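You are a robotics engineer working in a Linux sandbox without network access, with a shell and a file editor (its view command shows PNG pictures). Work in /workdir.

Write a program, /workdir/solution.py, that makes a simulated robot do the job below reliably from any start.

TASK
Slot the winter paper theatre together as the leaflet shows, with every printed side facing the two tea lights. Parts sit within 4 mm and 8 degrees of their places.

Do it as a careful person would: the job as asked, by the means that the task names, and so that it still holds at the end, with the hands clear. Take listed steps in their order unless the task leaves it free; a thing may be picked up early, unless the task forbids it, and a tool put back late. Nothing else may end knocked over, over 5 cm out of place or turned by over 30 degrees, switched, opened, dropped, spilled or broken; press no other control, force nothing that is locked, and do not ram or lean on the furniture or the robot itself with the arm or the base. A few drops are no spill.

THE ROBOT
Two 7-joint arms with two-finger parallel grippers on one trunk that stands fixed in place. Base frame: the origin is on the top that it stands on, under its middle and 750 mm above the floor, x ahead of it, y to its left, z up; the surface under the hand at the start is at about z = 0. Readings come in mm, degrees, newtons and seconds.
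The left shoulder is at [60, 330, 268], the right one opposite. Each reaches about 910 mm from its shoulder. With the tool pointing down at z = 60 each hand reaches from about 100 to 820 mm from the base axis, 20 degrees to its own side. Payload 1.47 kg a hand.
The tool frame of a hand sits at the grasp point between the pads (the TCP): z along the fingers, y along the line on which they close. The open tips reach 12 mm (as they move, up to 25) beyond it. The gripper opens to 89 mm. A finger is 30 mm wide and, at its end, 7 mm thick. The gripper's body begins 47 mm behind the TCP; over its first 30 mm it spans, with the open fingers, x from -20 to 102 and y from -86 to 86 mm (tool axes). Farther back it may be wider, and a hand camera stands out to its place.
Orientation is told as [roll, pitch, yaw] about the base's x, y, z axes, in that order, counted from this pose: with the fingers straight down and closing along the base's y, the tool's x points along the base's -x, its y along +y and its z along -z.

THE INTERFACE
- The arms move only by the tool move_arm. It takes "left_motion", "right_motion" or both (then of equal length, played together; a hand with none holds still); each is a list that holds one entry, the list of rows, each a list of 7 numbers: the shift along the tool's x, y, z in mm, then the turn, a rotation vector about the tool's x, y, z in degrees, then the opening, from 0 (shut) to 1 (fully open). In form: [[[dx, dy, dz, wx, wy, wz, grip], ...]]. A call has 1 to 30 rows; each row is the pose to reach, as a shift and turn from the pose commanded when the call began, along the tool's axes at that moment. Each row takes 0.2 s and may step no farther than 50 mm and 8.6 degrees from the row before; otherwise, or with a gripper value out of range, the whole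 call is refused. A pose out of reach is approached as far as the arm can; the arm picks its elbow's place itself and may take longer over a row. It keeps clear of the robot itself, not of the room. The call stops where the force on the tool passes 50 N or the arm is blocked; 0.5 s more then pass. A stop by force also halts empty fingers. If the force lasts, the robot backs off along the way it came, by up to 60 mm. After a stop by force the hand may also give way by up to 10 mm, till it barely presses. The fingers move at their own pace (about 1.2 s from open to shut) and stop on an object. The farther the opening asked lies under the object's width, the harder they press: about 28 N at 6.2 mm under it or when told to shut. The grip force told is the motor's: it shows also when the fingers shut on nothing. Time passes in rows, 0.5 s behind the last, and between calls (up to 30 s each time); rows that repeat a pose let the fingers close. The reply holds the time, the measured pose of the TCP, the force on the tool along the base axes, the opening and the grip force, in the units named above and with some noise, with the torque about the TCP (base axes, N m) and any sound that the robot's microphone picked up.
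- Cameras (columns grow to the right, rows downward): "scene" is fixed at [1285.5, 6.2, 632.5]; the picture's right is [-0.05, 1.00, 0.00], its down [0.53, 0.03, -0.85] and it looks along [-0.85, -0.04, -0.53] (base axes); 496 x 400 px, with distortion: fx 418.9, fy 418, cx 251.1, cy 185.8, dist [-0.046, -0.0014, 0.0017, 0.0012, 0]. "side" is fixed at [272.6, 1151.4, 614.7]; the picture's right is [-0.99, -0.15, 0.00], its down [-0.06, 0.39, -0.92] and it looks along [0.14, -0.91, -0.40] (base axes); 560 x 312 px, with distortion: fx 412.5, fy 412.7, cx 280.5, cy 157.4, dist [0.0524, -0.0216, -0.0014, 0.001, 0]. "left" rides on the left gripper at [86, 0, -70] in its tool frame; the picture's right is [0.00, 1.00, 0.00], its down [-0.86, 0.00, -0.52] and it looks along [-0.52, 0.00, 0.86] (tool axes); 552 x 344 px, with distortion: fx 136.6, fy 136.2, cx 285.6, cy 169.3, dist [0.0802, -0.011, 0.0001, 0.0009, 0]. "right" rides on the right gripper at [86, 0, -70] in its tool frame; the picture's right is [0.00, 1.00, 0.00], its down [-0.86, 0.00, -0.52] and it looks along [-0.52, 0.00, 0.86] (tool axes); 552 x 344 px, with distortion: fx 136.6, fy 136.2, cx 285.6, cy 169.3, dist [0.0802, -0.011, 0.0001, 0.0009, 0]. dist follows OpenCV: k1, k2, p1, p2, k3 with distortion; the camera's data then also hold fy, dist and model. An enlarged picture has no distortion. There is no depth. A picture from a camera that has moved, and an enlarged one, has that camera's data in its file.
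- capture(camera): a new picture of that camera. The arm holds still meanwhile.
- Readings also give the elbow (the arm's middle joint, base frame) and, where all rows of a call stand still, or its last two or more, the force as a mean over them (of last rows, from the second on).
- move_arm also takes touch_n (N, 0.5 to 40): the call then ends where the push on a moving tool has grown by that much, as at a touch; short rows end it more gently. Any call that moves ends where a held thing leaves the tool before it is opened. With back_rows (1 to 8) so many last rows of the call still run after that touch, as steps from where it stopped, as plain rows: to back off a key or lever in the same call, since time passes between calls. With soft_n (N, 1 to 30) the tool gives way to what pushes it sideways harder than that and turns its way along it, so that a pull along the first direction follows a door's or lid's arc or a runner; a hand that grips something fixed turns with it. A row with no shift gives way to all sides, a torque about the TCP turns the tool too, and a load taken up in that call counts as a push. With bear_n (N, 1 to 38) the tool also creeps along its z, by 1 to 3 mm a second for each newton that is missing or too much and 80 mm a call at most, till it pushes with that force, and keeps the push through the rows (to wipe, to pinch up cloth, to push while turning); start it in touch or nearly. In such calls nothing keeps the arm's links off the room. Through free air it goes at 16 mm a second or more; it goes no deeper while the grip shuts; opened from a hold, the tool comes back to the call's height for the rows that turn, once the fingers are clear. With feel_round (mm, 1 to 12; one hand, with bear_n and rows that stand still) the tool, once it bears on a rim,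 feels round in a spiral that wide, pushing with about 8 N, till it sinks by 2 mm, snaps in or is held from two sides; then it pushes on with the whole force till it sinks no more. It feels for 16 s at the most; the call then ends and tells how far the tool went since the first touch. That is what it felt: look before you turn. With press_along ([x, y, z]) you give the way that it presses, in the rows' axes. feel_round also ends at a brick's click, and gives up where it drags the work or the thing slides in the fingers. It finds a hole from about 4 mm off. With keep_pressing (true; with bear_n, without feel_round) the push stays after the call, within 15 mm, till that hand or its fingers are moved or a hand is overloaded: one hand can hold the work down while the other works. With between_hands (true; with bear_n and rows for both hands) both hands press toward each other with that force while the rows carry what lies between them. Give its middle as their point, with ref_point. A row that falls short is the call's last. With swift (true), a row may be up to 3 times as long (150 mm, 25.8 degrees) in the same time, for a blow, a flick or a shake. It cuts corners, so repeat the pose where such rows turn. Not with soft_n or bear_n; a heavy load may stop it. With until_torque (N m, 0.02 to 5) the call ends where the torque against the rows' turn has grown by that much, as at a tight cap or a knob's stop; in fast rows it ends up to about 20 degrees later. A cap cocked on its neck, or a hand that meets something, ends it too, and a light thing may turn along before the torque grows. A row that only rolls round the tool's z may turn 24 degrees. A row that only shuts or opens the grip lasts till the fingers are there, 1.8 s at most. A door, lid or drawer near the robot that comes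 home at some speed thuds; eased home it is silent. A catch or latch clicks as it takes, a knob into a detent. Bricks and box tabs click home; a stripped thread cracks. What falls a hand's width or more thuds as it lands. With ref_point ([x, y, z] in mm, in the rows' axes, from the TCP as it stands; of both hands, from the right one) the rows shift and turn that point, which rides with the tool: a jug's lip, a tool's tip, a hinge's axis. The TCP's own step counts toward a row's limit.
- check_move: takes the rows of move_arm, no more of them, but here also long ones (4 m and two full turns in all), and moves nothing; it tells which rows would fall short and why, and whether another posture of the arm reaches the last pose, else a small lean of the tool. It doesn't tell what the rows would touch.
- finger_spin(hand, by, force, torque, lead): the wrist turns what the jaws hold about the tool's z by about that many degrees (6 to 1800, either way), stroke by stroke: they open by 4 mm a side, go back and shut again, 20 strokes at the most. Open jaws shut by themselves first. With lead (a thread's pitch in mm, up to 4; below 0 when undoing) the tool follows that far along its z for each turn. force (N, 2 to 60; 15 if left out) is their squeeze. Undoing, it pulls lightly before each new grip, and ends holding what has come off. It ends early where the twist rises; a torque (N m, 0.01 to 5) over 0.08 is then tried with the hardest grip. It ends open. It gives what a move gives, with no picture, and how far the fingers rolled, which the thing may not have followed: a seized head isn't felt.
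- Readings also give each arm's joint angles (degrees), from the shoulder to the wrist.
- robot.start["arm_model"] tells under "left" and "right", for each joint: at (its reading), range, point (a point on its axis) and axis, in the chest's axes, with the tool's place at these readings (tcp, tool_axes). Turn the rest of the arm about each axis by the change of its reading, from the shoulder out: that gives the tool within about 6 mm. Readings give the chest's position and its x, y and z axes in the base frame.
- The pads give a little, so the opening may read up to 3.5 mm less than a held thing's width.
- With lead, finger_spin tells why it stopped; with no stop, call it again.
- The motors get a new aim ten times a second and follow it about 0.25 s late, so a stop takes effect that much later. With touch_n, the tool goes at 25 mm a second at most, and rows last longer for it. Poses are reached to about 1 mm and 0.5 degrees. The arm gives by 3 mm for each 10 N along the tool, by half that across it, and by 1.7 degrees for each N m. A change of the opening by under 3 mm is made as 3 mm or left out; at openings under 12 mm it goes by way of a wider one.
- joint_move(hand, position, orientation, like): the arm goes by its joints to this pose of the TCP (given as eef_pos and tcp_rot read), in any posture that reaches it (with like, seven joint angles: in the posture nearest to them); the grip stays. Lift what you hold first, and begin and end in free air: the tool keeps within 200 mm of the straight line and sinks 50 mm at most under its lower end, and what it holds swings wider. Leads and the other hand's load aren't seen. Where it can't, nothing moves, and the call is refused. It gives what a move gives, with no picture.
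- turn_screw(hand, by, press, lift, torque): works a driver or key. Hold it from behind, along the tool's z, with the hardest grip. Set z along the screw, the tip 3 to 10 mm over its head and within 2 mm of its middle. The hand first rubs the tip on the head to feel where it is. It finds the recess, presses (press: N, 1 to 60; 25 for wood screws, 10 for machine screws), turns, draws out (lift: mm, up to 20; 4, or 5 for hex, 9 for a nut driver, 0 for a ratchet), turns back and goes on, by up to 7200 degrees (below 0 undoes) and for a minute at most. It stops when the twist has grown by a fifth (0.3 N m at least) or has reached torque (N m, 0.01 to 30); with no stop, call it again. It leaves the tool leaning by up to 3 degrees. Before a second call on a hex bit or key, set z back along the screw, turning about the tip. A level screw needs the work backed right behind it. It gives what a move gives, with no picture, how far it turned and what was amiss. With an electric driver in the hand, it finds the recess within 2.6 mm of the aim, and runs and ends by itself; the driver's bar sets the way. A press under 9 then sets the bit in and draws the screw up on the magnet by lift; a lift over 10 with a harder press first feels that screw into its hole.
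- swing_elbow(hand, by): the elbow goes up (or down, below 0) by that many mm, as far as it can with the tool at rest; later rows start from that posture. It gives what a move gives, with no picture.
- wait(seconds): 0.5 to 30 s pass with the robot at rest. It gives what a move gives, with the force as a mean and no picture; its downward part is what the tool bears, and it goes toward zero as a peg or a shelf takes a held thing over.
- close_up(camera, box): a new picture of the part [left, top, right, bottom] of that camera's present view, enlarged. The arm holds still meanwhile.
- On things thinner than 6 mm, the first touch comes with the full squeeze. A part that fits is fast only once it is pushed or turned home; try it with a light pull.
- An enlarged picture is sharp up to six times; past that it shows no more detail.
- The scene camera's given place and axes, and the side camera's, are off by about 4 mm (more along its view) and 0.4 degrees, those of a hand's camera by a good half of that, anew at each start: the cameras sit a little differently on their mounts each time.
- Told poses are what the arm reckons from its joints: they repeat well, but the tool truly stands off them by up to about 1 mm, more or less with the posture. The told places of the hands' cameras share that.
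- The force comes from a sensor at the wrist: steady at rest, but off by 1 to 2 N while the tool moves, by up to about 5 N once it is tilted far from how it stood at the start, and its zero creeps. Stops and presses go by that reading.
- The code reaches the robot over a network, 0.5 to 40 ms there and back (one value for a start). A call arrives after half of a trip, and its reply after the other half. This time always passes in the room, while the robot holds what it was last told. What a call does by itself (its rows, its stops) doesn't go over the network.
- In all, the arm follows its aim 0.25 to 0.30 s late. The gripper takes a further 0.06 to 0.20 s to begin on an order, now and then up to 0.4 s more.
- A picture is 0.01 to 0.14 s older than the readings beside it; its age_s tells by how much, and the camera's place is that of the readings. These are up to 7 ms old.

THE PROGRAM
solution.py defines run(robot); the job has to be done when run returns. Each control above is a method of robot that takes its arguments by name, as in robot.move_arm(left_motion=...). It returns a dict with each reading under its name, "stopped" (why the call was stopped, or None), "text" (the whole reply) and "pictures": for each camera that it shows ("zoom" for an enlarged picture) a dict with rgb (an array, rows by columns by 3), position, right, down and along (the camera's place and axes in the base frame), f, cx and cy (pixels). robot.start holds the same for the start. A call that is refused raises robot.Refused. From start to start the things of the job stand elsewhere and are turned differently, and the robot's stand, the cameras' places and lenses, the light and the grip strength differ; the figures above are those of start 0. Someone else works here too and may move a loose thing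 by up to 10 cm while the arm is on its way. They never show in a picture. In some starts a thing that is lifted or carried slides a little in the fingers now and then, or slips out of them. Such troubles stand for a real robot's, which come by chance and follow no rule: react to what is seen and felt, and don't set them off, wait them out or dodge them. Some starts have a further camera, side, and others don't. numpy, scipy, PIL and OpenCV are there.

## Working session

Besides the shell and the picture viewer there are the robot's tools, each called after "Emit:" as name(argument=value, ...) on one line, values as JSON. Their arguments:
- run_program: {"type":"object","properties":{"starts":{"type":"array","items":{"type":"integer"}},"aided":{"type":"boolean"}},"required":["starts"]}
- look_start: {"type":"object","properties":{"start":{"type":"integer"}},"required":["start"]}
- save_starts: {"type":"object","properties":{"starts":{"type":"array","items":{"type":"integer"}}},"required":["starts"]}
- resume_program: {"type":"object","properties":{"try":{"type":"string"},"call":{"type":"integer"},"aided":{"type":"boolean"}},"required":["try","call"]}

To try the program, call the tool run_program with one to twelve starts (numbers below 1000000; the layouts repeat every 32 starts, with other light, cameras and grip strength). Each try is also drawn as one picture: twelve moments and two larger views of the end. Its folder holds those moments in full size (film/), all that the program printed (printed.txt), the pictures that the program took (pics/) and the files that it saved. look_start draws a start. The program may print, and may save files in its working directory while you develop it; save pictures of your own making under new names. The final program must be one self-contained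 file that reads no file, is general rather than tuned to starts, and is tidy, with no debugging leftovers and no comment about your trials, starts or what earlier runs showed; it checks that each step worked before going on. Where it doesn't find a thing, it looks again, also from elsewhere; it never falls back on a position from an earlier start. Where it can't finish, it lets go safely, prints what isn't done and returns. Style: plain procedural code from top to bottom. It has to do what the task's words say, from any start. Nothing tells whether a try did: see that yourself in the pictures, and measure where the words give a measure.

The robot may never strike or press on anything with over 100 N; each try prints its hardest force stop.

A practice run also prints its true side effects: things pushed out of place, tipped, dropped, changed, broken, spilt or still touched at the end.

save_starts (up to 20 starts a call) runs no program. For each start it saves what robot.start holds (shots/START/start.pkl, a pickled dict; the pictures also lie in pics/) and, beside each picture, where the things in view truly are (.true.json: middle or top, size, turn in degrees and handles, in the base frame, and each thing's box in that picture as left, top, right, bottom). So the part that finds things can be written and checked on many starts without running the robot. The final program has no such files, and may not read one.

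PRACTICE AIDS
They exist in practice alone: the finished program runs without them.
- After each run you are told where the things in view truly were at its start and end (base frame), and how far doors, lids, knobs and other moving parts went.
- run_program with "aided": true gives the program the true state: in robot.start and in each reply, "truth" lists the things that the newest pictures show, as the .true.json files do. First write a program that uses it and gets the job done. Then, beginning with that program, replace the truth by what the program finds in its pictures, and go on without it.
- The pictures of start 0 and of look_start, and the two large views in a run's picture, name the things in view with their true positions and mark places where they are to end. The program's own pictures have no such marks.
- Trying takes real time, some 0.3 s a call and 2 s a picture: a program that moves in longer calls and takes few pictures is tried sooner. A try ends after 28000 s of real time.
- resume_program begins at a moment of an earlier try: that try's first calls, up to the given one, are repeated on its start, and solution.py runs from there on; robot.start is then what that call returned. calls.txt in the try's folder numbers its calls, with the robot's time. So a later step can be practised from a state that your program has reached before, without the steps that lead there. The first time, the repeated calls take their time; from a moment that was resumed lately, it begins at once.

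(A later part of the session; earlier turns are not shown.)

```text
   leans nights:0.4/0 hill:0.1/0 forest:-0.0/0 icicle:-0.4/0 curtai:0.5/0 firstc:-0.2/0 second:-0.1/0 starcr:0.5/0
done
FINALE t 871.4 calls 589 seen 15 worst 1.0 odd {} []

start 7: the program ran to its end; ended at 1001 s after 688 calls; force stops 0; side effects: none; picture: runs/016_start7/film.png
truly, at the start (base frame, mm): theatre stage middle [518.0, -61.0, 9.0], turned -107.0 degrees; curtain panel middle [540.0, -411.0, 61.0], turned 92.0 degrees; icicle panel middle [623.0, -408.0, 61.0], turned 92.0 degrees; forest panel middle [503.0, -413.0, 61.0], turned 92.0 degrees; hill panel middle [583.0, -410.0, 61.0], turned 92.0 degrees; night sky panel middle [463.0, -414.0, 61.0], turned 92.0 degrees; card cottage middle [514.0, 250.0, 37.0], turned 90.0 degrees; card deer middle [514.0, 318.0, 34.0], turned 90.0 degrees; card fox middle [569.0, 288.0, 29.0], turned 90.0 degrees; card snowman middle [569.0, 350.0, 34.0], turned 90.0 degrees; card sleigh middle [569.0, 221.0, 23.0], turned 90.0 degrees; notched comb middle [539.0, -294.0, 20.0], turned -178.0 degrees; battery tea light middle [639.0, 230.0, 23.0], turned 90.0 degrees; notched comb middle [537.0, -257.0, 20.0], turned -178.0 degrees; battery tea light middle [623.0, 303.0, 23.0], turned 75.0 degrees; star crest middle [459.0, 285.0, 28.0], turned 90.0 degrees
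truly, at the end (base frame, mm): theatre stage middle [519.0, -60.0, 9.0], turned -107.0 degrees; curtain panel middle [498.0, -185.0, 39.0], turned 175.0 degrees; icicle panel middle [514.0, -58.0, 62.0], turned -107.0 degrees; forest panel middle [543.0, -67.0, 62.0], turned -107.0 degrees; hill panel middle [569.0, -75.0, 62.0], turned -107.0 degrees; night sky panel middle [602.0, -85.0, 62.0], turned -107.0 degrees; card cottage middle [580.0, -102.0, 38.0], turned -107.0 degrees; card deer middle [563.0, -55.0, 35.0], turned -107.0 degrees; card fox middle [520.0, -91.0, 30.0], turned -107.0 degrees; card snowman middle [512.0, -16.0, 35.0], turned -107.0 degrees; card sleigh middle [568.0, 220.0, 23.0], turned 90.0 degrees; notched comb middle [539.0, -294.0, 20.0], turned -178.0 degrees; battery tea light middle [638.0, 229.0, 23.0], turned 90.0 degrees; notched comb middle [560.0, -5.0, 121.0], turned 163.0 degrees; battery tea light middle [622.0, 302.0, 23.0], turned 74.0 degrees; star crest middle [458.0, 285.0, 28.0], turned 90.0 degrees
ge [ 0.16  0.15 -0.08 -0.08] z 0.15 0.5 148 266
   measure stage [-0.56 -0.18 -0.45 -0.03] z -0.29 0.34 214 233
   recognise stage [  3. -14.  89.] 0.57
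   measure stage [ 0.27  0.16  0.04 -0.02] z 0.19 0.51 148 266
   measure stage [-0.63  0.22 -0.55 -0.07] z -0.36 0.24 214 233
   recognise stage [  3. -12. -91.] 0.58
   measure stage [ 0.49  0.19 -0.08 -0.11] z 0.11 0.51 148 266
   measure figure rack [ 0.24  0.78  0.3  -0.13] z 0.55 0.96 185 185
   measure figure rack [-0.32 -0.1  -0.29 -0.  ] z 0.26 0.96 171 171
   [ near not in truth ] w 2.7 call 627
   bore
   lowered [-0.1  0.2 -0.9 -0.2  0.  -0.2] short 0.9 [1.0, 0.5, 0.7]
   [ placed not in truth ] w 14.7 call 634
   leans nights:1.7/3 hill:-2.8/3 forest:-0.0/0 icicle:-0.4/0 firstc:-2.1/8
moon crest left merit 28 grasp [  0.   0.  36.   0.   0. 180.] to stage [ 0. 85.]
   measure figure rack [ 0.11  0.01 -0.14  0.04] z 0.12 0.95 185 185
   measure figure rack [ 0.02 -0.11  0.08  0.01] z 0.2 0.96 178 178
   gripped [-0.1 -0.5 -0.1 -0.5 -0.1  0.1] 2.7 25.4
   [ lifted not in truth ] w 2.7 call 647
   measure stage [-0.84 -0.11 -0.28 -0.05] z -0.16 0.3 215 234
   recognise stage [  3. -14.  89.] 0.57
   measure stage [ 0.27  0.07  0.01 -0.02] z 0.12 0.54 148 266
   measure stage [-0.81  0.03 -0.51 -0.04] z -0.39 0.33 214 233
   recognise stage [  3. -12. -91.] 0.58
   measure stage [ 0.45 -0.02  0.07 -0.07] z 0.19 0.55 148 266
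   measure stage [-1.03 -0.04 -0.63  0.  ] z -0.44 0.3 214 233
   recognise stage [  3. -14. -90.] 0.56
   measure stage [-0.02 -0.07 -0.03  0.03] z 0.16 0.53 148 266
   measure stage [-0.65  0.41 -0.62 -0.08] z -0.46 0.34 214 233
   recognise stage [  3. -12. -90.] 0.57
   measure stage [-0.08  0.16 -0.02  0.04] z 0.14 0.5 148 266
   measure figure rack [ 0.17  0.66  0.03 -0.12] z 0.23 0.97 186 186
   measure figure rack [-0.29 -0.23 -0.22  0.07] z 0.0 0.95 171 171
   [ near not in truth ] w 2.7 call 678
   lowered [ 0.1  0.1 -0.2  0.   0.   0. ] short 0.2 [0.7, 0.3, 0.7]
   [ placed not in truth ] w 14.7 call 684
   leans nights:1.7/3 hill:-2.8/3 forest:-0.0/0 icicle:-0.4/0 firstc:-2.0/8
UNFINISHED the moon crest does not go into its place
Not done: the moon crest does not go into its place
FINALE t 1001.0 calls 688 seen 9 worst 4.5 odd {'hill': ([-0.4, -2.8, 0.0], 3, 0.0), 'first comb': ([-0.6, -2.0, 4.0], 8, -90.0)} ['the snowman has fallen at lift', 'the curtain has fallen', 'no hand reaches both the second comb and its place', 'the moon crest does not go into its place']

start 9: the program ran to its end; ended at 887 s after 611 calls; force stops 0; side effects: none; picture: runs/016_start9/film.png
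truly, at the start (base frame, mm): theatre stage middle [581.0, -207.0, 9.0], turned 69.0 degrees; curtain panel middle [569.0, -560.0, 61.0], turned 93.0 degrees; icicle panel middle [652.0, -556.0, 61.0], turned 93.0 degrees; forest panel middle [532.0, -563.0, 61.0], turned 93.0 degrees; hill panel middle [612.0, -558.0, 61.0], turned 93.0 degrees; night sky panel middle [492.0, -565.0, 61.0], turned 93.0 degrees; card cottage middle [514.0, 50.0, 37.0], turned 90.0 degrees; card deer middle [514.0, 118.0, 34.0], turned 90.0 degrees; card fox middle [569.0, 88.0, 29.0], turned 90.0 degrees; card snowman middle [569.0, 150.0, 34.0], turned 90.0 degrees; card sleigh middle [569.0, 21.0, 23.0], turned 90.0 degrees; notched comb middle [565.0, -444.0, 20.0], turned -177.0 degrees; battery tea light middle [339.0, 67.0, 18.0], turned 128.0 degrees; notched comb middle [563.0, -407.0, 20.0], turned -177.0 degrees; battery tea light middle [657.0, 209.0, 23.0], turned -45.0 degrees; star crest middle [459.0, 85.0, 28.0], turned 90.0 degrees
truly, at the end (base frame, mm): theatre stage middle [579.0, -207.0, 9.0], turned 69.0 degrees; curtain panel middle [611.0, -220.0, 62.0], turned 69.0 degrees; icicle panel middle [583.0, -209.0, 62.0], turned 69.0 degrees; forest panel middle [555.0, -198.0, 62.0], turned 69.0 degrees; hill panel middle [527.0, -187.0, 62.0], turned 69.0 degrees; night sky panel middle [499.0, -176.0, 62.0], turned 69.0 degrees; card cottage middle [521.0, -161.0, 38.0], turned 69.0 degrees; card deer middle [535.0, -209.0, 35.0], turned 68.0 degrees; card fox middle [580.0, -176.0, 30.0], turned 69.0 degrees; card snowman middle [582.0, -251.0, 35.0], turned 69.0 degrees; card sleigh middle [644.0, -231.0, 24.0], turned 69.0 degrees; notched comb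 middle [578.0, -139.0, 117.0], turned -21.0 degrees; battery tea light middle [339.0, 67.0, 18.0], turned 128.0 degrees; notched comb middle [532.0, -258.0, 117.0], turned 159.0 degrees; battery tea light middle [621.0, -290.0, 30.0], turned 172.0 degrees; star crest middle [611.0, -220.0, 143.0], turned 68.0 degrees
0
   [ lifted [ 0.2 -2.8 -0.7] yaw -45 tilt 0 ] w 35.1 call 523
   measure figure rack [-1.79 -0.41  0.03 -0.25] z 0.48 0.89 181 181
   measure figure rack [-0.28  0.14 -0.04  0.06] z 0.44 0.76 171 171
   [ near [ 0.1 -2.2  0.2] yaw -45 tilt 0 ] w 35.1 call 530
   lowered [ 0.2  0.6  0.2  0.1  0.1 -0.2] short -0.3 [0.0, 1.0, 3.3]
   [ placed [-0.  -2.1  0.1] yaw -45 tilt 0 ] w 44.7 call 536
   leans nights:0.8/0 hill:0.7/0 forest:0.6/0 icicle:0.5/0 curtai:0.5/0 firstc:0.2/0 second:0.7/0 starcr:0.5/0
first tea light right merit 22 grasp [ -0. -12.  35.  16. -16.  89.] to stage [-62. -70.]
   measure figure rack [ 0.01  0.09  0.16 -0.01] z 0.6 0.94 185 185
   measure figure rack [ 0.47 -0.34  0.01  0.04] z 0.61 0.9 181 181
   gripped [ 0.4  0.7  0.  -0.5 -0.1 -0.3] 35.1 11.9
   [ lifted [ 0.1  2.  -0.7] yaw 155 tilt 0 ] w 35.1 call 555
   measure stage [ 0.4   0.25 -0.29  0.07] z 0.04 0.96 161 161
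   STOP move_arm stopped in row 17 (right hand): the held thing left the tool; the commanded pose is now the measured one
   measure stage [ 0.5  -0.23  0.08  0.01] z 0.13 0.96 161 161
   recognise stage [-6.  6.  2.] 0.46
   measure stage [ 0.01 -0.57 -0.11 -0.29] z 0.01 0.96 143 143
   measure stage [ 0.86  0.56 -0.05  0.03] z -0.04 0.96 161 161
   measure stage [ 0.45  0.41  0.2  -0.03] z 0.16 0.93 157 157
   [ near [ -0.1  -1.8 -11. ] yaw 143 tilt 0 ] w 29.9 call 573
UNFINISHED the first tea light has fallen
   fallen at [(array([-318. , -143. ,   -4.5]), 128.0, 0), (array([ -36. , -500. ,    7.5]), 172.0, 0)]
first tea light left merit 11 grasp [ -0. -12.  35.  16. -16.  89.] to figure rack [-35.  -23.5]
   measure first tea light [ 6.   -7.37 -0.07] 0.21 48
   light first tea light [306. 235.   3.] 0.12
   light first tea light [248. 175.   3.] 0.12
   light first tea light [414. 277.   3.] 0.12
   light first tea light [ 621. -293.    3.] 0.64
first tea light right merit -5 grasp [ -0. -12.  35.  16. -16.  89.] to stage [-62. -70.]
UNFINISHED no hand reaches both the first tea light and its place
== second tea light call 607 t 879.4
second tea light right merit -5 grasp [ -0. -12.  34.  12. -12.  89.] to stage [ 62. -70.]
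UNFINISHED no hand reaches both the second tea light and its place
done
FINALE t 886.7 calls 611 seen 13 worst 1.3 odd {} ['the deer has fallen at lift', 'the first comb has fallen at lift', 'the first tea light has fallen', 'no hand reaches both the first tea light and its place', 'no hand reaches both the second tea light and its place']

start 12: the program ran to its end; ended at 815 s after 557 calls; force stops 0; side effects: none; picture: runs/016_start12/film.png
truly, at the start (base frame, mm): theatre stage middle [474.0, -206.0, 9.0], turned -177.0 degrees; curtain panel middle [549.0, -578.0, 61.0], turned 83.0 degrees; icicle panel middle [631.0, -588.0, 61.0], turned 83.0 degrees; forest panel middle [512.0, -574.0, 61.0], turned 83.0 degrees; hill panel middle [591.0, -583.0, 61.0], turned 83.0 degrees; night sky panel middle [472.0, -569.0, 61.0], turned 83.0 degrees; card cottage middle [514.0, 50.0, 37.0], turned 90.0 degrees; card deer middle [514.0, 118.0, 34.0], turned 90.0 degrees; card fox middle [569.0, 88.0, 29.0], turned 90.0 degrees; card snowman middle [569.0, 150.0, 34.0], turned 90.0 degrees; card sleigh middle [569.0, 21.0, 23.0], turned 90.0 degrees; notched comb middle [565.0, -463.0, 20.0], turned 173.0 degrees; battery tea light middle [468.0, 217.0, 23.0], turned -142.0 degrees; notched comb middle [570.0, -426.0, 20.0], turned 173.0 degrees; battery tea light middle [356.0, 52.0, 18.0], turned 37.0 degrees; star crest middle [459.0, 85.0, 28.0], turned 90.0 degrees
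truly, at the end (base frame, mm): theatre stage middle [475.0, -206.0, 9.0], turned -176.0 degrees; curtain panel middle [473.0, -170.0, 62.0], turned -176.0 degrees; icicle panel middle [476.0, -200.0, 62.0], turned -176.0 degrees; forest panel middle [478.0, -230.0, 62.0], turned -176.0 degrees; hill panel middle [480.0, -260.0, 62.0], turned -176.0 degrees; night sky panel middle [482.0, -290.0, 62.0], turned -176.0 degrees; card cottage middle [459.0, -277.0, 38.0], turned -176.0 degrees; card deer middle [497.0, -244.0, 35.0], turned -176.0 degrees; card fox middle [447.0, -218.0, 30.0], turned -176.0 degrees; card snowman middle [514.0, -183.0, 35.0], turned -176.0 degrees; card sleigh middle [470.0, -136.0, 24.0], turned -176.0 degrees; notched comb middle [414.0, -235.0, 117.0], turned -86.0 degrees; battery tea light middle [409.0, -141.0, 30.0], turned 121.0 degrees; notched comb middle [542.0, -226.0, 117.0], turned 94.0 degrees; battery tea light middle [532.0, -131.0, 30.0], turned 80.0 degrees; star crest middle [473.0, -171.0, 143.0], turned -176.0 degrees
 sleigh call 463 t 680.8
sleigh left merit 27 grasp [ -3.  -8.  46.   8. -24.  91.] to stage [  0. -70.]
   measure figure rack [-0.4   0.11 -0.05  0.05] z 0.35 0.92 175 175
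   measure figure rack [-0.18  0.57  0.13  0.03] z 0.48 0.92 171 171
   gripped [ 0.1 -0.3 -0.5  0.2  0.   0.2] 39.3 17.3
   [ lifted [-1.5 -1.   0. ] yaw 0 tilt 1 ] w 39.3 call 476
   measure stage [-0.04  0.39  0.29 -0.  ] z 0.17 0.94 128 144
   measure stage [-0.23  0.53  0.38 -0.04] z 0.54 0.94 128 144
   [ near [-1.7  0.   0.2] yaw 0 tilt 1 ] w 39.3 call 484
   in hand [-2.1  0.   1.1 -0.   1.4  0. ] 0.82
   bore
   lowered [-0.2 -0.8 -1.5 -0.1  0.3  0.1] short 1.6 [1.6, 0.4, 0.9]
   [ placed [ 0.2 -1.4  0. ] yaw 0 tilt 0 ] w 45.9 call 493
   leans nights:0.3/0 hill:0.2/0 forest:0.1/0 icicle:0.0/0 curtai:-0.1/0 firstc:-0.2/0 second:0.4/0 starcr:-0.1/0
== first tea light call 494 t 721.6
first tea light left merit 28 grasp [ -0. -12.  35.  16. -16.  89.] to stage [-62. -70.]
   measure first tea light [-4.42 -1.9   0.07] 0.84 48
   measure first tea light [-0.46  0.02 -0.01] 0.74 48
   gripped [-0.1  3.4 -4.  -0.8  0.2  0.6] 34.8 8.2
   [ lifted [ 0.  -2.  -0.2] yaw -84 tilt 1 ] w 34.8 call 506
   measure stage [ 0.95 -0.14 -0.6   0.06] z -0.06 0.96 163 163
   measure stage [-0.07  0.43  0.54  0.02] z 0.48 0.95 124 124
   [ near [-0.1 -1.8  0.2] yaw -84 tilt 1 ] w 34.8 call 514
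   lowered [ 0.  -0.2  0.2 -0.1  0.1 -0.1] short -0.2 [1.4, 0.3, 3.0]
   [ placed [-0. -2.  0.] yaw -84 tilt 0 ] w 44.1 call 520
   leans nights:0.3/0 hill:0.2/0 forest:0.1/0 icicle:0.0/0 curtai:-0.1/0 firstc:-0.1/0 second:0.3/0 starcr:-0.1/0
== second tea light call 521 t 760.1
second tea light right merit 28 grasp [ -0. -12.  35.  16. -16.  89.] to stage [ 62. -70.]
   measure second tea light [3.83 1.48 0.02] 0.81 48
   measure second tea light [0.22 0.12 0.01] 0.8 48
   gripped [ 0.4  0.5 -0.2  0.1 -0.1 -0.3] 35.1 8.9
   [ lifted [ 0.8 -2.1  0.3] yaw -63 tilt 0 ] w 35.1 call 537
   measure stage [-1.91 -1.5  -0.15  0.04] z 0.32 0.96 160 160
   measure stage [ 0.1  -0.09  0.1   0.01] z 0.42 0.93 104 104
   [ near [ 0.3 -1.6  0.3] yaw -63 tilt 1 ] w 35.1 call 545
   bore
   lowered [-1.6  0.  -2.6 -0.1  0.  -0. ] short 3.0 [-2.1, -0.2, 5.0]
   [ placed [0.4 0.4 0.1] yaw -63 tilt 0 ] w 44.7 call 552
   leans nights:-0.7/0 hill:-0.8/0 forest:-0.8/0 icicle:-0.9/0 curtai:-1.0/0 firstc:0.0/0 second:-0.7/0 starcr:-0.1/0
done
FINALE t 814.6 calls 557 seen 15 worst 1.7 odd {} ['the moon crest has fallen at lift']

start 13: the program ran to its end; ended at 537 s after 352 calls; force stops 0; side effects: theatre forest is still touched; picture: runs/016_start13/film.png
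truly, at the start (base frame, mm): theatre stage middle [513.0, -234.0, 9.0], turned 12.0 degrees; curtain panel middle [541.0, -599.0, 61.0], turned 85.0 degrees; icicle panel middle [623.0, -607.0, 61.0], turned 85.0 degrees; forest panel middle [503.0, -595.0, 61.0], turned 85.0 degrees; hill panel middle [583.0, -603.0, 61.0], turned 85.0 degrees; night sky panel middle [463.0, -591.0, 61.0], turned 85.0 degrees; card cottage middle [514.0, 50.0, 37.0], turned 90.0 degrees; card deer middle [514.0, 118.0, 34.0], turned 90.0 degrees; card fox middle [569.0, 88.0, 29.0], turned 90.0 degrees; card snowman middle [569.0, 150.0, 34.0], turned 90.0 degrees; card sleigh middle [569.0, 21.0, 23.0], turned 90.0 degrees; notched comb middle [554.0, -483.0, 20.0], turned 175.0 degrees; battery tea light middle [345.0, 70.0, 18.0], turned 167.0 degrees; notched comb middle [558.0, -446.0, 20.0], turned 175.0 degrees; battery tea light middle [635.0, 207.0, 23.0], turned 30.0 degrees; star crest middle [459.0, 85.0, 28.0], turned 90.0 degrees
truly, at the end (base frame, mm): theatre stage middle [511.0, -234.0, 9.0], turned 12.0 degrees; curtain panel middle [539.0, -598.0, 61.0], turned 84.0 degrees; icicle panel middle [622.0, -606.0, 61.0], turned 84.0 degrees; forest panel middle [330.0, -540.0, 319.0], turned 0.0 degrees; hill panel middle [500.0, -178.0, 62.0], turned 12.0 degrees; night sky panel middle [494.0, -149.0, 62.0], turned 12.0 degrees; card cottage middle [518.0, -162.0, 38.0], turned 12.0 degrees; card deer middle [485.0, -199.0, 35.0], turned 12.0 degrees; card fox middle [538.0, -218.0, 30.0], turned 11.0 degrees; card snowman middle [476.0, -262.0, 35.0], turned 12.0 degrees; card sleigh middle [571.0, 21.0, 23.0], turned 90.0 degrees; notched comb middle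 [554.0, -482.0, 20.0], turned 174.0 degrees; battery tea light middle [345.0, 70.0, 18.0], turned 167.0 degrees; notched comb middle [558.0, -445.0, 20.0], turned 174.0 degrees; battery tea light middle [637.0, 207.0, 23.0], turned 30.0 degrees; star crest middle [461.0, 85.0, 28.0], turned 90.0 degrees

   leans nights:2.7/3 hill:2.1/3
== forest call 270 t 408.9
forest right merit 28 grasp [  0.   0. 117.   0.   0. 180.] to stage [ 0. 25.]
   measure panel rack [-0.83  0.23  0.53 -0.03] z 0.72 0.97 315 315
   measure panel rack [0.3  0.07 0.07 0.01] z 0.79 0.92 228 228
   gripped [ 0.1 -0.   0.3  0.2 -0.2 -0.2] 2.7 24.9
   [ lifted [ -0.4  -0.7 -10.8] yaw 0 tilt 0 ] w 2.7 call 282
   measure stage [ 0.26 -0.96 -0.26 -0.08] z -0.06 0.9 186 409
   measure stage [-0.01  0.75  0.22  0.02] z 0.16 0.88 164 367
   [ near [  0.2   0.3 -11.2] yaw 0 tilt 0 ] w 2.7 call 290
   bore
   lowered [  0.5  -0.1 -10.8  -0.2   0.1  -0.1] short 10.8 [-1.9, -0.5, 3.7]
   [ stuck [  0.2   0.3 -11. ] yaw 0 tilt 0 ] w 2.7 call 294
   bore
   lowered [  0.5   0.1 -10.7   0.    0.    0.2] short 10.7 [-1.9, -0.7, 3.8]
   [ stuck [  0.6  -0.5 -10.9] yaw 0 tilt 1 ] w 2.7 call 299
   bore
   lowered [  0.4  -0.2 -10.7   0.1  -0.   -0.2] short 10.7 [-1.6, -0.1, 3.9]
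   [ stuck [  0.2   0.7 -10.9] yaw 0 tilt 1 ] w 3.1 call 304
   bore
   lowered [  0.2   0.2 -10.8  -0.2   0.1   0.2] short 10.8 [-1.6, -0.3, 3.6]
   [ stuck [ -0.1   0.3 -11. ] yaw 0 tilt 0 ] w 2.7 call 309
   bore
   lowered [  0.3   0.2 -10.9   0.2   0.1  -0.2] short 10.9 [0.7, 0.1, 3.1]
   [ stuck [ -0.3  -0.3 -11.1] yaw 0 tilt 0 ] w 2.7 call 314
   measure panel rack [-0.28 -0.22 -0.34 -0.  ] z 0.45 0.94 309 309
   measure panel rack [ 0.39  0.12  0.28 -0.01] z 0.73 0.96 221 221
   [ near [  0.2   0.1 -10.5] yaw 0 tilt 0 ] w 2.7 call 323
   bore
   lowered [  0.3   1.  -10.3   0.1  -0.2  -0.1] short 10.3 [-0.1, -0.2, 3.9]
   [ stuck [ -0.1   0.3 -11. ] yaw 0 tilt 1 ] w 2.7 call 327
   bore
   lowered [ -0.    1.1 -10.1  -0.1  -0.1   0.1] short 10.1 [0.9, 1.8, 3.7]
   [ stuck [  0.   -0.2 -10.8] yaw 0 tilt 0 ] w 3.1 call 332
   bore
   lowered [ -0.3   1.3 -10.3  -0.1  -0.1   0. ] short 10.3 [-0.4, 0.1, 3.6]
   [ stuck [ -0.5   1.6 -11. ] yaw 0 tilt 2 ] w 3.1 call 337
   bore
   lowered [ -1.    1.3 -10.2  -0.1   0.   -0.1] short 10.2 [-0.2, -1.1, 4.1]
   [ stuck [ -0.5   1.  -10.9] yaw 0 tilt 1 ] w 3.1 call 342
   bore
   lowered [  0.7   1.4 -17.6  -0.2   0.3   0.3] short 17.6 [0.1, 2.9, 3.9]
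   [ stuck [ -0.6   0.8 -10.3] yaw 0 tilt 1 ] w 2.7 call 347
UNFINISHED the forest does not go into its place
Not done: the forest does not go into its place
FINALE t 537.2 calls 352 seen 7 worst 454.2 odd {'forest': ([-237.2, -289.8, 257.0], 0, -12.0)} ['the snowman has fallen at lift', 'the forest does not go into its place']

start 14: the program ran to its end; ended at 825 s after 557 calls; force stops 0; side effects: none; picture: runs/016_start14/film.png
truly, at the start (base frame, mm): theatre stage middle [499.0, -235.0, 9.0], turned -168.0 degrees; curtain panel middle [542.0, -596.0, 61.0], turned 86.0 degrees; icicle panel middle [625.0, -601.0, 61.0], turned 86.0 degrees; forest panel middle [505.0, -593.0, 61.0], turned 86.0 degrees; hill panel middle [585.0, -598.0, 61.0], turned 86.0 degrees; night sky panel middle [465.0, -590.0, 61.0], turned 86.0 degrees; card cottage middle [514.0, 50.0, 37.0], turned 90.0 degrees; card deer middle [514.0, 118.0, 34.0], turned 90.0 degrees; card fox middle [569.0, 88.0, 29.0], turned 90.0 degrees; card snowman middle [569.0, 150.0, 34.0], turned 90.0 degrees; card sleigh middle [569.0, 21.0, 23.0], turned 90.0 degrees; notched comb middle [553.0, -479.0, 20.0], turned 176.0 degrees; battery tea light middle [639.0, 30.0, 23.0], turned 90.0 degrees; notched comb middle [555.0, -442.0, 20.0], turned 176.0 degrees; battery tea light middle [479.0, 218.0, 23.0], turned -116.0 degrees; star crest middle [459.0, 85.0, 28.0], turned 90.0 degrees
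truly, at the end (base frame, mm): theatre stage middle [500.0, -232.0, 9.0], turned -167.0 degrees; curtain panel middle [493.0, -200.0, 62.0], turned -167.0 degrees; icicle panel middle [499.0, -229.0, 62.0], turned -167.0 degrees; forest panel middle [506.0, -258.0, 62.0], turned -167.0 degrees; hill panel middle [512.0, -288.0, 62.0], turned -167.0 degrees; night sky panel middle [519.0, -317.0, 62.0], turned -167.0 degrees; card cottage middle [494.0, -305.0, 38.0], turned -167.0 degrees; card deer middle [526.0, -267.0, 35.0], turned -167.0 degrees; card fox middle [473.0, -248.0, 30.0], turned -167.0 degrees; card snowman middle [534.0, -204.0, 35.0], turned -167.0 degrees; card sleigh middle [483.0, -164.0, 24.0], turned -168.0 degrees; notched comb middle [444.0, -274.0, 117.0], turned -77.0 degrees; battery tea light middle [424.0, -178.0, 30.0], turned 22.0 degrees; notched comb middle [569.0, -246.0, 117.0], turned 103.0 degrees; battery tea light middle [544.0, -150.0, 30.0], turned 176.0 degrees; star crest middle [493.0, -201.0, 143.0], turned -167.0 degrees
 38.8 17.2
   [ lifted [-3.  -0.   0.8] yaw 0 tilt 2 ] w 38.8 call 461
   measure stage [-0.13 -0.02  0.27 -0.08] z 0.07 0.94 129 145
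   measure stage [-0.27  0.85  0.21  0.02] z 0.28 0.89 128 144
   [ near [-1.8  1.2  0.8] yaw 0 tilt 2 ] w 38.8 call 469
   in hand [-3.   0.   1.6 -0.   2.4  0. ] 0.82
   lowered [ 0.2  0.2 -0.6 -0.   0.5  0.2] short 0.5 [0.5, 0.3, 0.7]
   [ placed [ 0.5 -0.2  0.2] yaw -1 tilt 0 ] w 45.9 call 477
   leans nights:2.1/2 hill:2.3/2 forest:2.7/2 icicle:2.8/2 curtai:2.2/2 firstc:4.8/1 second:4.7/0 starcr:4.2/0
== first tea light call 478 t 705.9
first tea light right merit 28 grasp [ -0. -12.  35.  16. -16.  89.] to stage [-62. -70.]
   measure first tea light [-4.52 -5.1   0.  ] 0.2 48
   light first tea light [451. 207.   3.] 0.79
first tea light right merit 28 grasp [ -0. -12.  35.  16. -16.  89.] to stage [-62. -70.]
   measure first tea light [ 2.9  -1.81  0.03] 0.85 48
   measure first tea light [ 0.82 -0.01  0.02] 0.83 48
   gripped [-0.  -0.   0.   0.1  0.   0. ] 35.7 14.5
   [ lifted [ 0.  -1.9 -0.3] yaw -16 tilt 0 ] w 35.7 call 509
   measure stage [ 0.96 -0.37 -0.35  0.08] z -0.07 0.91 161 161
   measure stage [-0.51  1.22  0.42 -0.01] z 0.35 0.93 117 117
   [ near [ 0.4 -2.7  0.4] yaw -17 tilt 0 ] w 35.7 call 517
   bore
   lowered [0.3 0.2 0.1 0.1 0.  0.1] short -0.2 [-1.5, -1.8, 5.0]
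   [ placed [ 0.5 -2.2  0.1] yaw -17 tilt 0 ] w 44.5 call 524
   leans nights:2.1/2 hill:2.5/2 forest:2.7/2 icicle:3.0/2 curtai:2.2/2 firstc:3.9/0 second:4.6/0 starcr:4.2/0
== second tea light call 525 t 780.7
second tea light right merit 28 grasp [ -0. -12.  35.  16. -16.  89.] to stage [ 62. -70.]
   measure second tea light [ 1.94 -0.72  0.04] 0.84 48
   measure second tea light [ 0.74 -0.08 -0.  ] 0.83 48
   gripped [ 0.1  0.5 -0.2  0.2  0.1 -0.1] 35.4 15.1
   [ lifted [-0.2 -2.  -0.4] yaw -170 tilt 0 ] w 35.4 call 537
   measure stage [-0.31 -2.43 -0.23  0.23] z 0.12 0.93 160 160
   measure stage [-0.07  0.95  0.08 -0.07] z 0.2 0.92 101 101
   [ near [ 0.5 -2.2  0.1] yaw -171 tilt 0 ] w 35.4 call 545
   bore
   lowered [-2.   0.1 -2.9 -0.2 -0.3  0.3] short 3.4 [0.4, -3.1, 5.4]
   [ placed [-0.1 -0.1  0.3] yaw -171 tilt 0 ] w 44.5 call 552
   leans nights:2.1/2 hill:2.3/2 forest:1.7/3 icicle:1.9/3 curtai:2.2/2 firstc:4.1/0 second:3.4/0 starcr:3.2/0
done
FINALE t 825.3 calls 557 seen 15 worst 4.1 odd {'first comb': ([-0.1, 4.1, 0.0], 0, -90.0), 'second comb': ([-0.0, 3.4, 0.0], 0, 90.0), 'star crest': ([-0.1, 3.2, 0.5], 0, 0.0)} []

start 18: the program ran to its end; ended at 810 s after 549 calls; force stops 0; side effects: theatre sleigh is still touched; picture: runs/016_start18/film.png
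truly, at the start (base frame, mm): theatre stage middle [533.0, -25.0, 9.0], turned 159.0 degrees; curtain panel middle [552.0, -407.0, 61.0], turned 95.0 degrees; icicle panel middle [634.0, -399.0, 61.0], turned 95.0 degrees; forest panel middle [515.0, -410.0, 61.0], turned 95.0 degrees; hill panel middle [595.0, -403.0, 61.0], turned 95.0 degrees; night sky panel middle [475.0, -414.0, 61.0], turned 95.0 degrees; card cottage middle [514.0, 250.0, 37.0], turned 90.0 degrees; card deer middle [514.0, 318.0, 34.0], turned 90.0 degrees; card fox middle [569.0, 288.0, 29.0], turned 90.0 degrees; card snowman middle [569.0, 350.0, 34.0], turned 90.0 degrees; card sleigh middle [569.0, 221.0, 23.0], turned 90.0 degrees; notched comb middle [544.0, -290.0, 20.0], turned -175.0 degrees; battery tea light middle [485.0, 412.0, 23.0], turned -5.0 degrees; notched comb middle [541.0, -253.0, 20.0], turned -175.0 degrees; battery tea light middle [341.0, 333.0, 18.0], turned 60.0 degrees; star crest middle [459.0, 285.0, 28.0], turned 90.0 degrees
truly, at the end (base frame, mm): theatre stage middle [532.0, -25.0, 9.0], turned 159.0 degrees; curtain panel middle [545.0, 7.0, 62.0], turned 159.0 degrees; icicle panel middle [534.0, -21.0, 62.0], turned 159.0 degrees; forest panel middle [523.0, -49.0, 62.0], turned 159.0 degrees; hill panel middle [513.0, -77.0, 62.0], turned 159.0 degrees; night sky panel middle [502.0, -104.0, 62.0], turned 159.0 degrees; card cottage middle [506.0, 120.0, 2.0], turned 110.0 degrees; card deer middle [534.0, -69.0, 35.0], turned 159.0 degrees; card fox middle [501.0, -24.0, 30.0], turned 159.0 degrees; card snowman middle [576.0, -21.0, 35.0], turned 159.0 degrees; card sleigh middle [331.0, 537.0, 363.0], turned 87.0 degrees; notched comb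 middle [464.0, -26.0, 117.0], turned -111.0 degrees; battery tea light middle [486.0, 412.0, 23.0], turned -5.0 degrees; notched comb middle [583.0, -72.0, 117.0], turned -111.0 degrees; battery tea light middle [341.0, 333.0, 18.0], turned 60.0 degrees; star crest middle [545.0, 7.0, 143.0], turned 159.0 degrees
5 129 145
   measure stage [-0.15  0.62  0.34 -0.02] z 0.68 0.89 129 145
   [ near [-2.7 -0.   1.4] yaw 1 tilt 5 ] w 38.3 call 474
   in hand [-2.3 -0.   3.8 -0.  -4.5  0. ] 0.7
   bore
   lowered [ -5.1  -0.3 -13.3   0.3  -0.3  -0.4] short 14.2 [-2.1, 0.8, 5.5]
   [ stuck [ 1.5 -0.3 -2.4] yaw 1 tilt 8 ] w 38.3 call 480
   in hand [-1.2  0.   0.9 -0.  11.8  0. ] 0.65
   bore
   lowered [ -5.1  -3.6 -13.4   0.1  -0.1   0.2] short 14.7 [-1.9, 0.9, 5.7]
   [ stuck [-0.2 -0.6 -2.9] yaw 1 tilt 7 ] w 38.3 call 486
   in hand [ 0.2 -0.  -0.5 -0.   1.7 -0. ] 0.65
   bore
   lowered [ -5.   -3.9 -12.5   0.   -0.1   0.2] short 14.1 [-0.5, 0.0, 4.7]
   [ stuck [-1.1 -0.7 -2.2] yaw 1 tilt 8 ] w 38.3 call 492
   in hand [ 0.1  0.   0.6 -0.  -1.9  0. ] 0.74
   bore
   lowered [ -5.   -3.1 -13.5   0.2   0.1   0.3] short 14.6 [-1.3, 0.5, 3.7]
   [ stuck [-0.7 -0.1 -2.8] yaw 1 tilt 6 ] w 38.3 call 498
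   in hand [ 0.2  0.  -0.4 -0.  -1.7  0. ] 0.65
   bore
   lowered [ -4.7  -2.8 -12.8  -0.   -0.2   0.3] short 13.9 [-1.2, 0.5, 3.6]
   [ stuck [ 0.  -0.6 -2.1] yaw 1 tilt 6 ] w 38.3 call 504
   measure figure rack [-1.62 -0.25  0.11 -0.23] z 0.23 0.89 167 167
   measure figure rack [ 0.02  0.3  -0.15  0.02] z 0.08 0.89 156 156
   [ near [-0.3  0.2 -2.4] yaw 1 tilt 6 ] w 38.3 call 513
   in hand [ 0.6  0.  -0.4  0.  -3.3  0. ] 0.82
   bore
   lowered [-2.6 -1.7 -9.2  0.2 -0.1 -0.1] short 9.7 [-1.3, 0.5, 4.4]
   [ stuck [ 0.2  0.2 -2.3] yaw 1 tilt 6 ] w 38.3 call 519
   in hand [ 0.1  0.   0.4  0.  -1.1  0. ] 0.65
   bore
   lowered [-3.1 -1.7 -9.5 -0.1  0.2 -0.1] short 10.1 [-0.1, 1.2, 3.8]
   [ stuck [ 0.3  0.2 -1.7] yaw 1 tilt 6 ] w 38.3 call 525
   in hand [-0.6  0.   0.2  0.   3.   0. ] 0.65
   bore
   lowered [-1.7 -1.3 -7.5 -0.2  0.1  0.2] short 7.7 [0.5, -0.8, 4.4]
   [ stuck [ 0.8  0.4 -2.2] yaw 1 tilt 7 ] w 38.3 call 531
   in hand [ 0.5  0.   0.3 -0.  -2.   0. ] 0.48
   bore
   lowered [-2.5 -1.7 -8.4 -0.2  0.2 -0.1] short 8.9 [2.4, 0.2, 3.6]
   [ stuck [ 0.2  0.3 -2.4] yaw 1 tilt 7 ] w 38.3 call 537
   in hand [0.3 0.  0.6 0.  2.7 0. ] 0.76
   bore
   lowered [-2.5 -3.4 -9.   0.2 -0.3 -0.1] short 9.9 [-0.4, 1.0, 3.6]
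   [ stuck [-1.1  0.1 -2.5] yaw 1 tilt 9 ] w 38.3 call 543
UNFINISHED the sleigh does not go into its place
Not done: the sleigh does not go into its place
FINALE t 809.6 calls 549 seen 12 worst 642.1 odd {'sleigh': ([389.7, -381.0, 339.5], 18, -72.0)} ['the cottage has fallen', 'the forest has fallen at lift', 'the sleigh does not go into its place']

start 19: the program ran to its end; ended at 489 s after 322 calls; force stops 0; side effects: theatre forest is still touched; picture: runs/016_start19/film.png
truly, at the start (base frame, mm): theatre stage middle [553.0, -251.0, 9.0], turned 179.0 degrees; curtain panel middle [539.0, -597.0, 61.0], turned 91.0 degrees; icicle panel middle [621.0, -595.0, 61.0], turned 91.0 degrees; forest panel middle [501.0, -597.0, 61.0], turned 91.0 degrees; hill panel middle [581.0, -596.0, 61.0], turned 91.0 degrees; night sky panel middle [461.0, -598.0, 61.0], turned 91.0 degrees; card cottage middle [493.0, 58.0, 37.0], turned 89.0 degrees; card deer middle [495.0, 126.0, 34.0], turned 89.0 degrees; card fox middle [549.0, 95.0, 29.0], turned 89.0 degrees; card snowman middle [551.0, 157.0, 34.0], turned 89.0 degrees; card sleigh middle [547.0, 28.0, 23.0], turned 89.0 degrees; notched comb middle [539.0, -480.0, 20.0], turned -179.0 degrees; battery tea light middle [617.0, 35.0, 23.0], turned 89.0 degrees; notched comb middle [538.0, -443.0, 20.0], turned -179.0 degrees; battery tea light middle [618.0, 205.0, 23.0], turned 175.0 degrees; star crest middle [439.0, 94.0, 28.0], turned 89.0 degrees
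truly, at the end (base frame, mm): theatre stage middle [555.0, -250.0, 9.0], turned 179.0 degrees; curtain panel middle [537.0, -599.0, 61.0], turned 91.0 degrees; icicle panel middle [621.0, -597.0, 61.0], turned 91.0 degrees; forest panel middle [330.0, -540.0, 317.0], turned 180.0 degrees; hill panel middle [553.0, -307.0, 62.0], turned 179.0 degrees; night sky panel middle [402.0, -601.0, 13.0], turned 91.0 degrees; card cottage middle [531.0, -319.0, 38.0], turned 178.0 degrees; card deer middle [571.0, -290.0, 35.0], turned 179.0 degrees; card fox middle [525.0, -259.0, 30.0], turned 179.0 degrees; card snowman middle [595.0, -231.0, 35.0], turned 179.0 degrees; card sleigh middle [548.0, 28.0, 23.0], turned 89.0 degrees; notched comb middle [539.0, -482.0, 20.0], turned -179.0 degrees; battery tea light middle [618.0, 35.0, 23.0], turned 89.0 degrees; notched comb middle [538.0, -444.0, 20.0], turned -179.0 degrees; battery tea light middle [618.0, 205.0, 23.0], turned 175.0 degrees; star crest middle [439.0, 95.0, 28.0], turned 89.0 degrees
8 call 238
   leans hill:2.0/2
== forest call 239 t 368.1
forest right merit 28 grasp [  0.   0. 117.   0.   0.   0.] to stage [ 0. 25.]
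   measure panel rack [-0.52  0.29  0.36 -0.03] z 0.56 0.87 181 181
   measure panel rack [ 0.46  0.11 -0.43 -0.02] z 0.13 0.79 129 129
   gripped [-0.4 -0.   0.1  0.1  0.   0.1] 2.8 18.4
   [ lifted [ -0.5  -0.5 -12.8] yaw 0 tilt 1 ] w 2.8 call 251
   measure stage [-0.24  0.22 -0.09 -0.11] z -0.15 0.91 246 553
   measure stage [ 0.34 -0.26  0.1  -0.02] z -0.05 0.9 225 425
   [ near [ -0.2   0.8 -13.3] yaw 0 tilt 1 ] w 3.2 call 259
   bore
   lowered [  0.9  -0.2 -13.1  -0.1  -0.    0.2] short 13.1 [-0.3, -0.2, 3.5]
   [ stuck [ -0.4   0.7 -13. ] yaw 0 tilt 0 ] w 2.8 call 263
   bore
   lowered [  0.3   0.1 -13.2  -0.1  -0.1  -0.2] short 13.2 [0.3, -0.1, 4.5]
   [ stuck [ -1.1  -0.5 -13.1] yaw 0 tilt 1 ] w 3.2 call 268
   bore
   lowered [  0.4   0.3 -13.2  -0.1  -0.    0.1] short 13.2 [-0.4, -0.3, 3.6]
   [ stuck [ -0.9   0.9 -13.1] yaw 0 tilt 1 ] w 2.8 call 273
   bore
   lowered [ -0.   -0.  -13.2   0.2  -0.1   0.2] short 13.2 [-1.8, 0.0, 5.0]
   [ stuck [ -0.9   0.9 -13.1] yaw 0 tilt 0 ] w 2.8 call 278
   bore
   lowered [  0.1  -0.  -12.9  -0.5   0.1  -0.2] short 12.9 [-0.6, 0.1, 3.2]
   [ stuck [ -0.5  -0.1 -12.8] yaw 0 tilt 0 ] w 2.8 call 283
   measure panel rack [-0.38  0.2   0.37 -0.  ] z 0.5 0.76 180 180
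   measure panel rack [ 0.23 -0.32 -0.27 -0.02] z 0.23 0.86 107 107
   [ near [ -1.2   1.3 -12.9] yaw 0 tilt 1 ] w 2.8 call 293
   bore
   lowered [  0.8   0.3 -20.7  -0.2  -0.   -0. ] short 20.7 [-0.1, -0.3, 3.6]
   [ stuck [ -0.7   0.2 -12.9] yaw 0 tilt 1 ] w 2.8 call 297
   bore
   lowered [ -0.2  -0.7 -20.6  -0.2  -0.   -0. ] short 20.6 [-0.4, 1.5, 4.5]
   [ stuck [ -0.6   0.4 -12.8] yaw 0 tilt 1 ] w 2.8 call 302
   bore
   lowered [  0.7  -2.8 -12.4   0.5   0.1  -0.1] short 12.4 [-1.0, 0.6, 4.0]
   [ stuck [ -0.7   3.  -12.6] yaw 0 tilt 2 ] w 3.2 call 307
   bore
   lowered [  0.6   0.  -12.3  -0.2  -0.5  -0.1] short 12.3 [-0.5, -0.6, 4.6]
   [ stuck [ -1.1  -0.6 -12.5] yaw 0 tilt 0 ] w 2.8 call 312
   bore
   lowered [  0.2  -0.9 -12.4   0.2   0.1  -0. ] short 12.4 [-0.5, 1.2, 3.9]
   [ stuck [ -0.7   0.9 -12.6] yaw 0 tilt 0 ] w 2.8 call 317
UNFINISHED the forest does not go into its place
Not done: the forest does not go into its place
FINALE t 489.1 calls 322 seen 6 worst 430.9 odd {'forest': ([218.8, 269.7, 255.0], 1, 1.0)} ['the night sky has fallen at lift', 'the forest does not go into its place']
```

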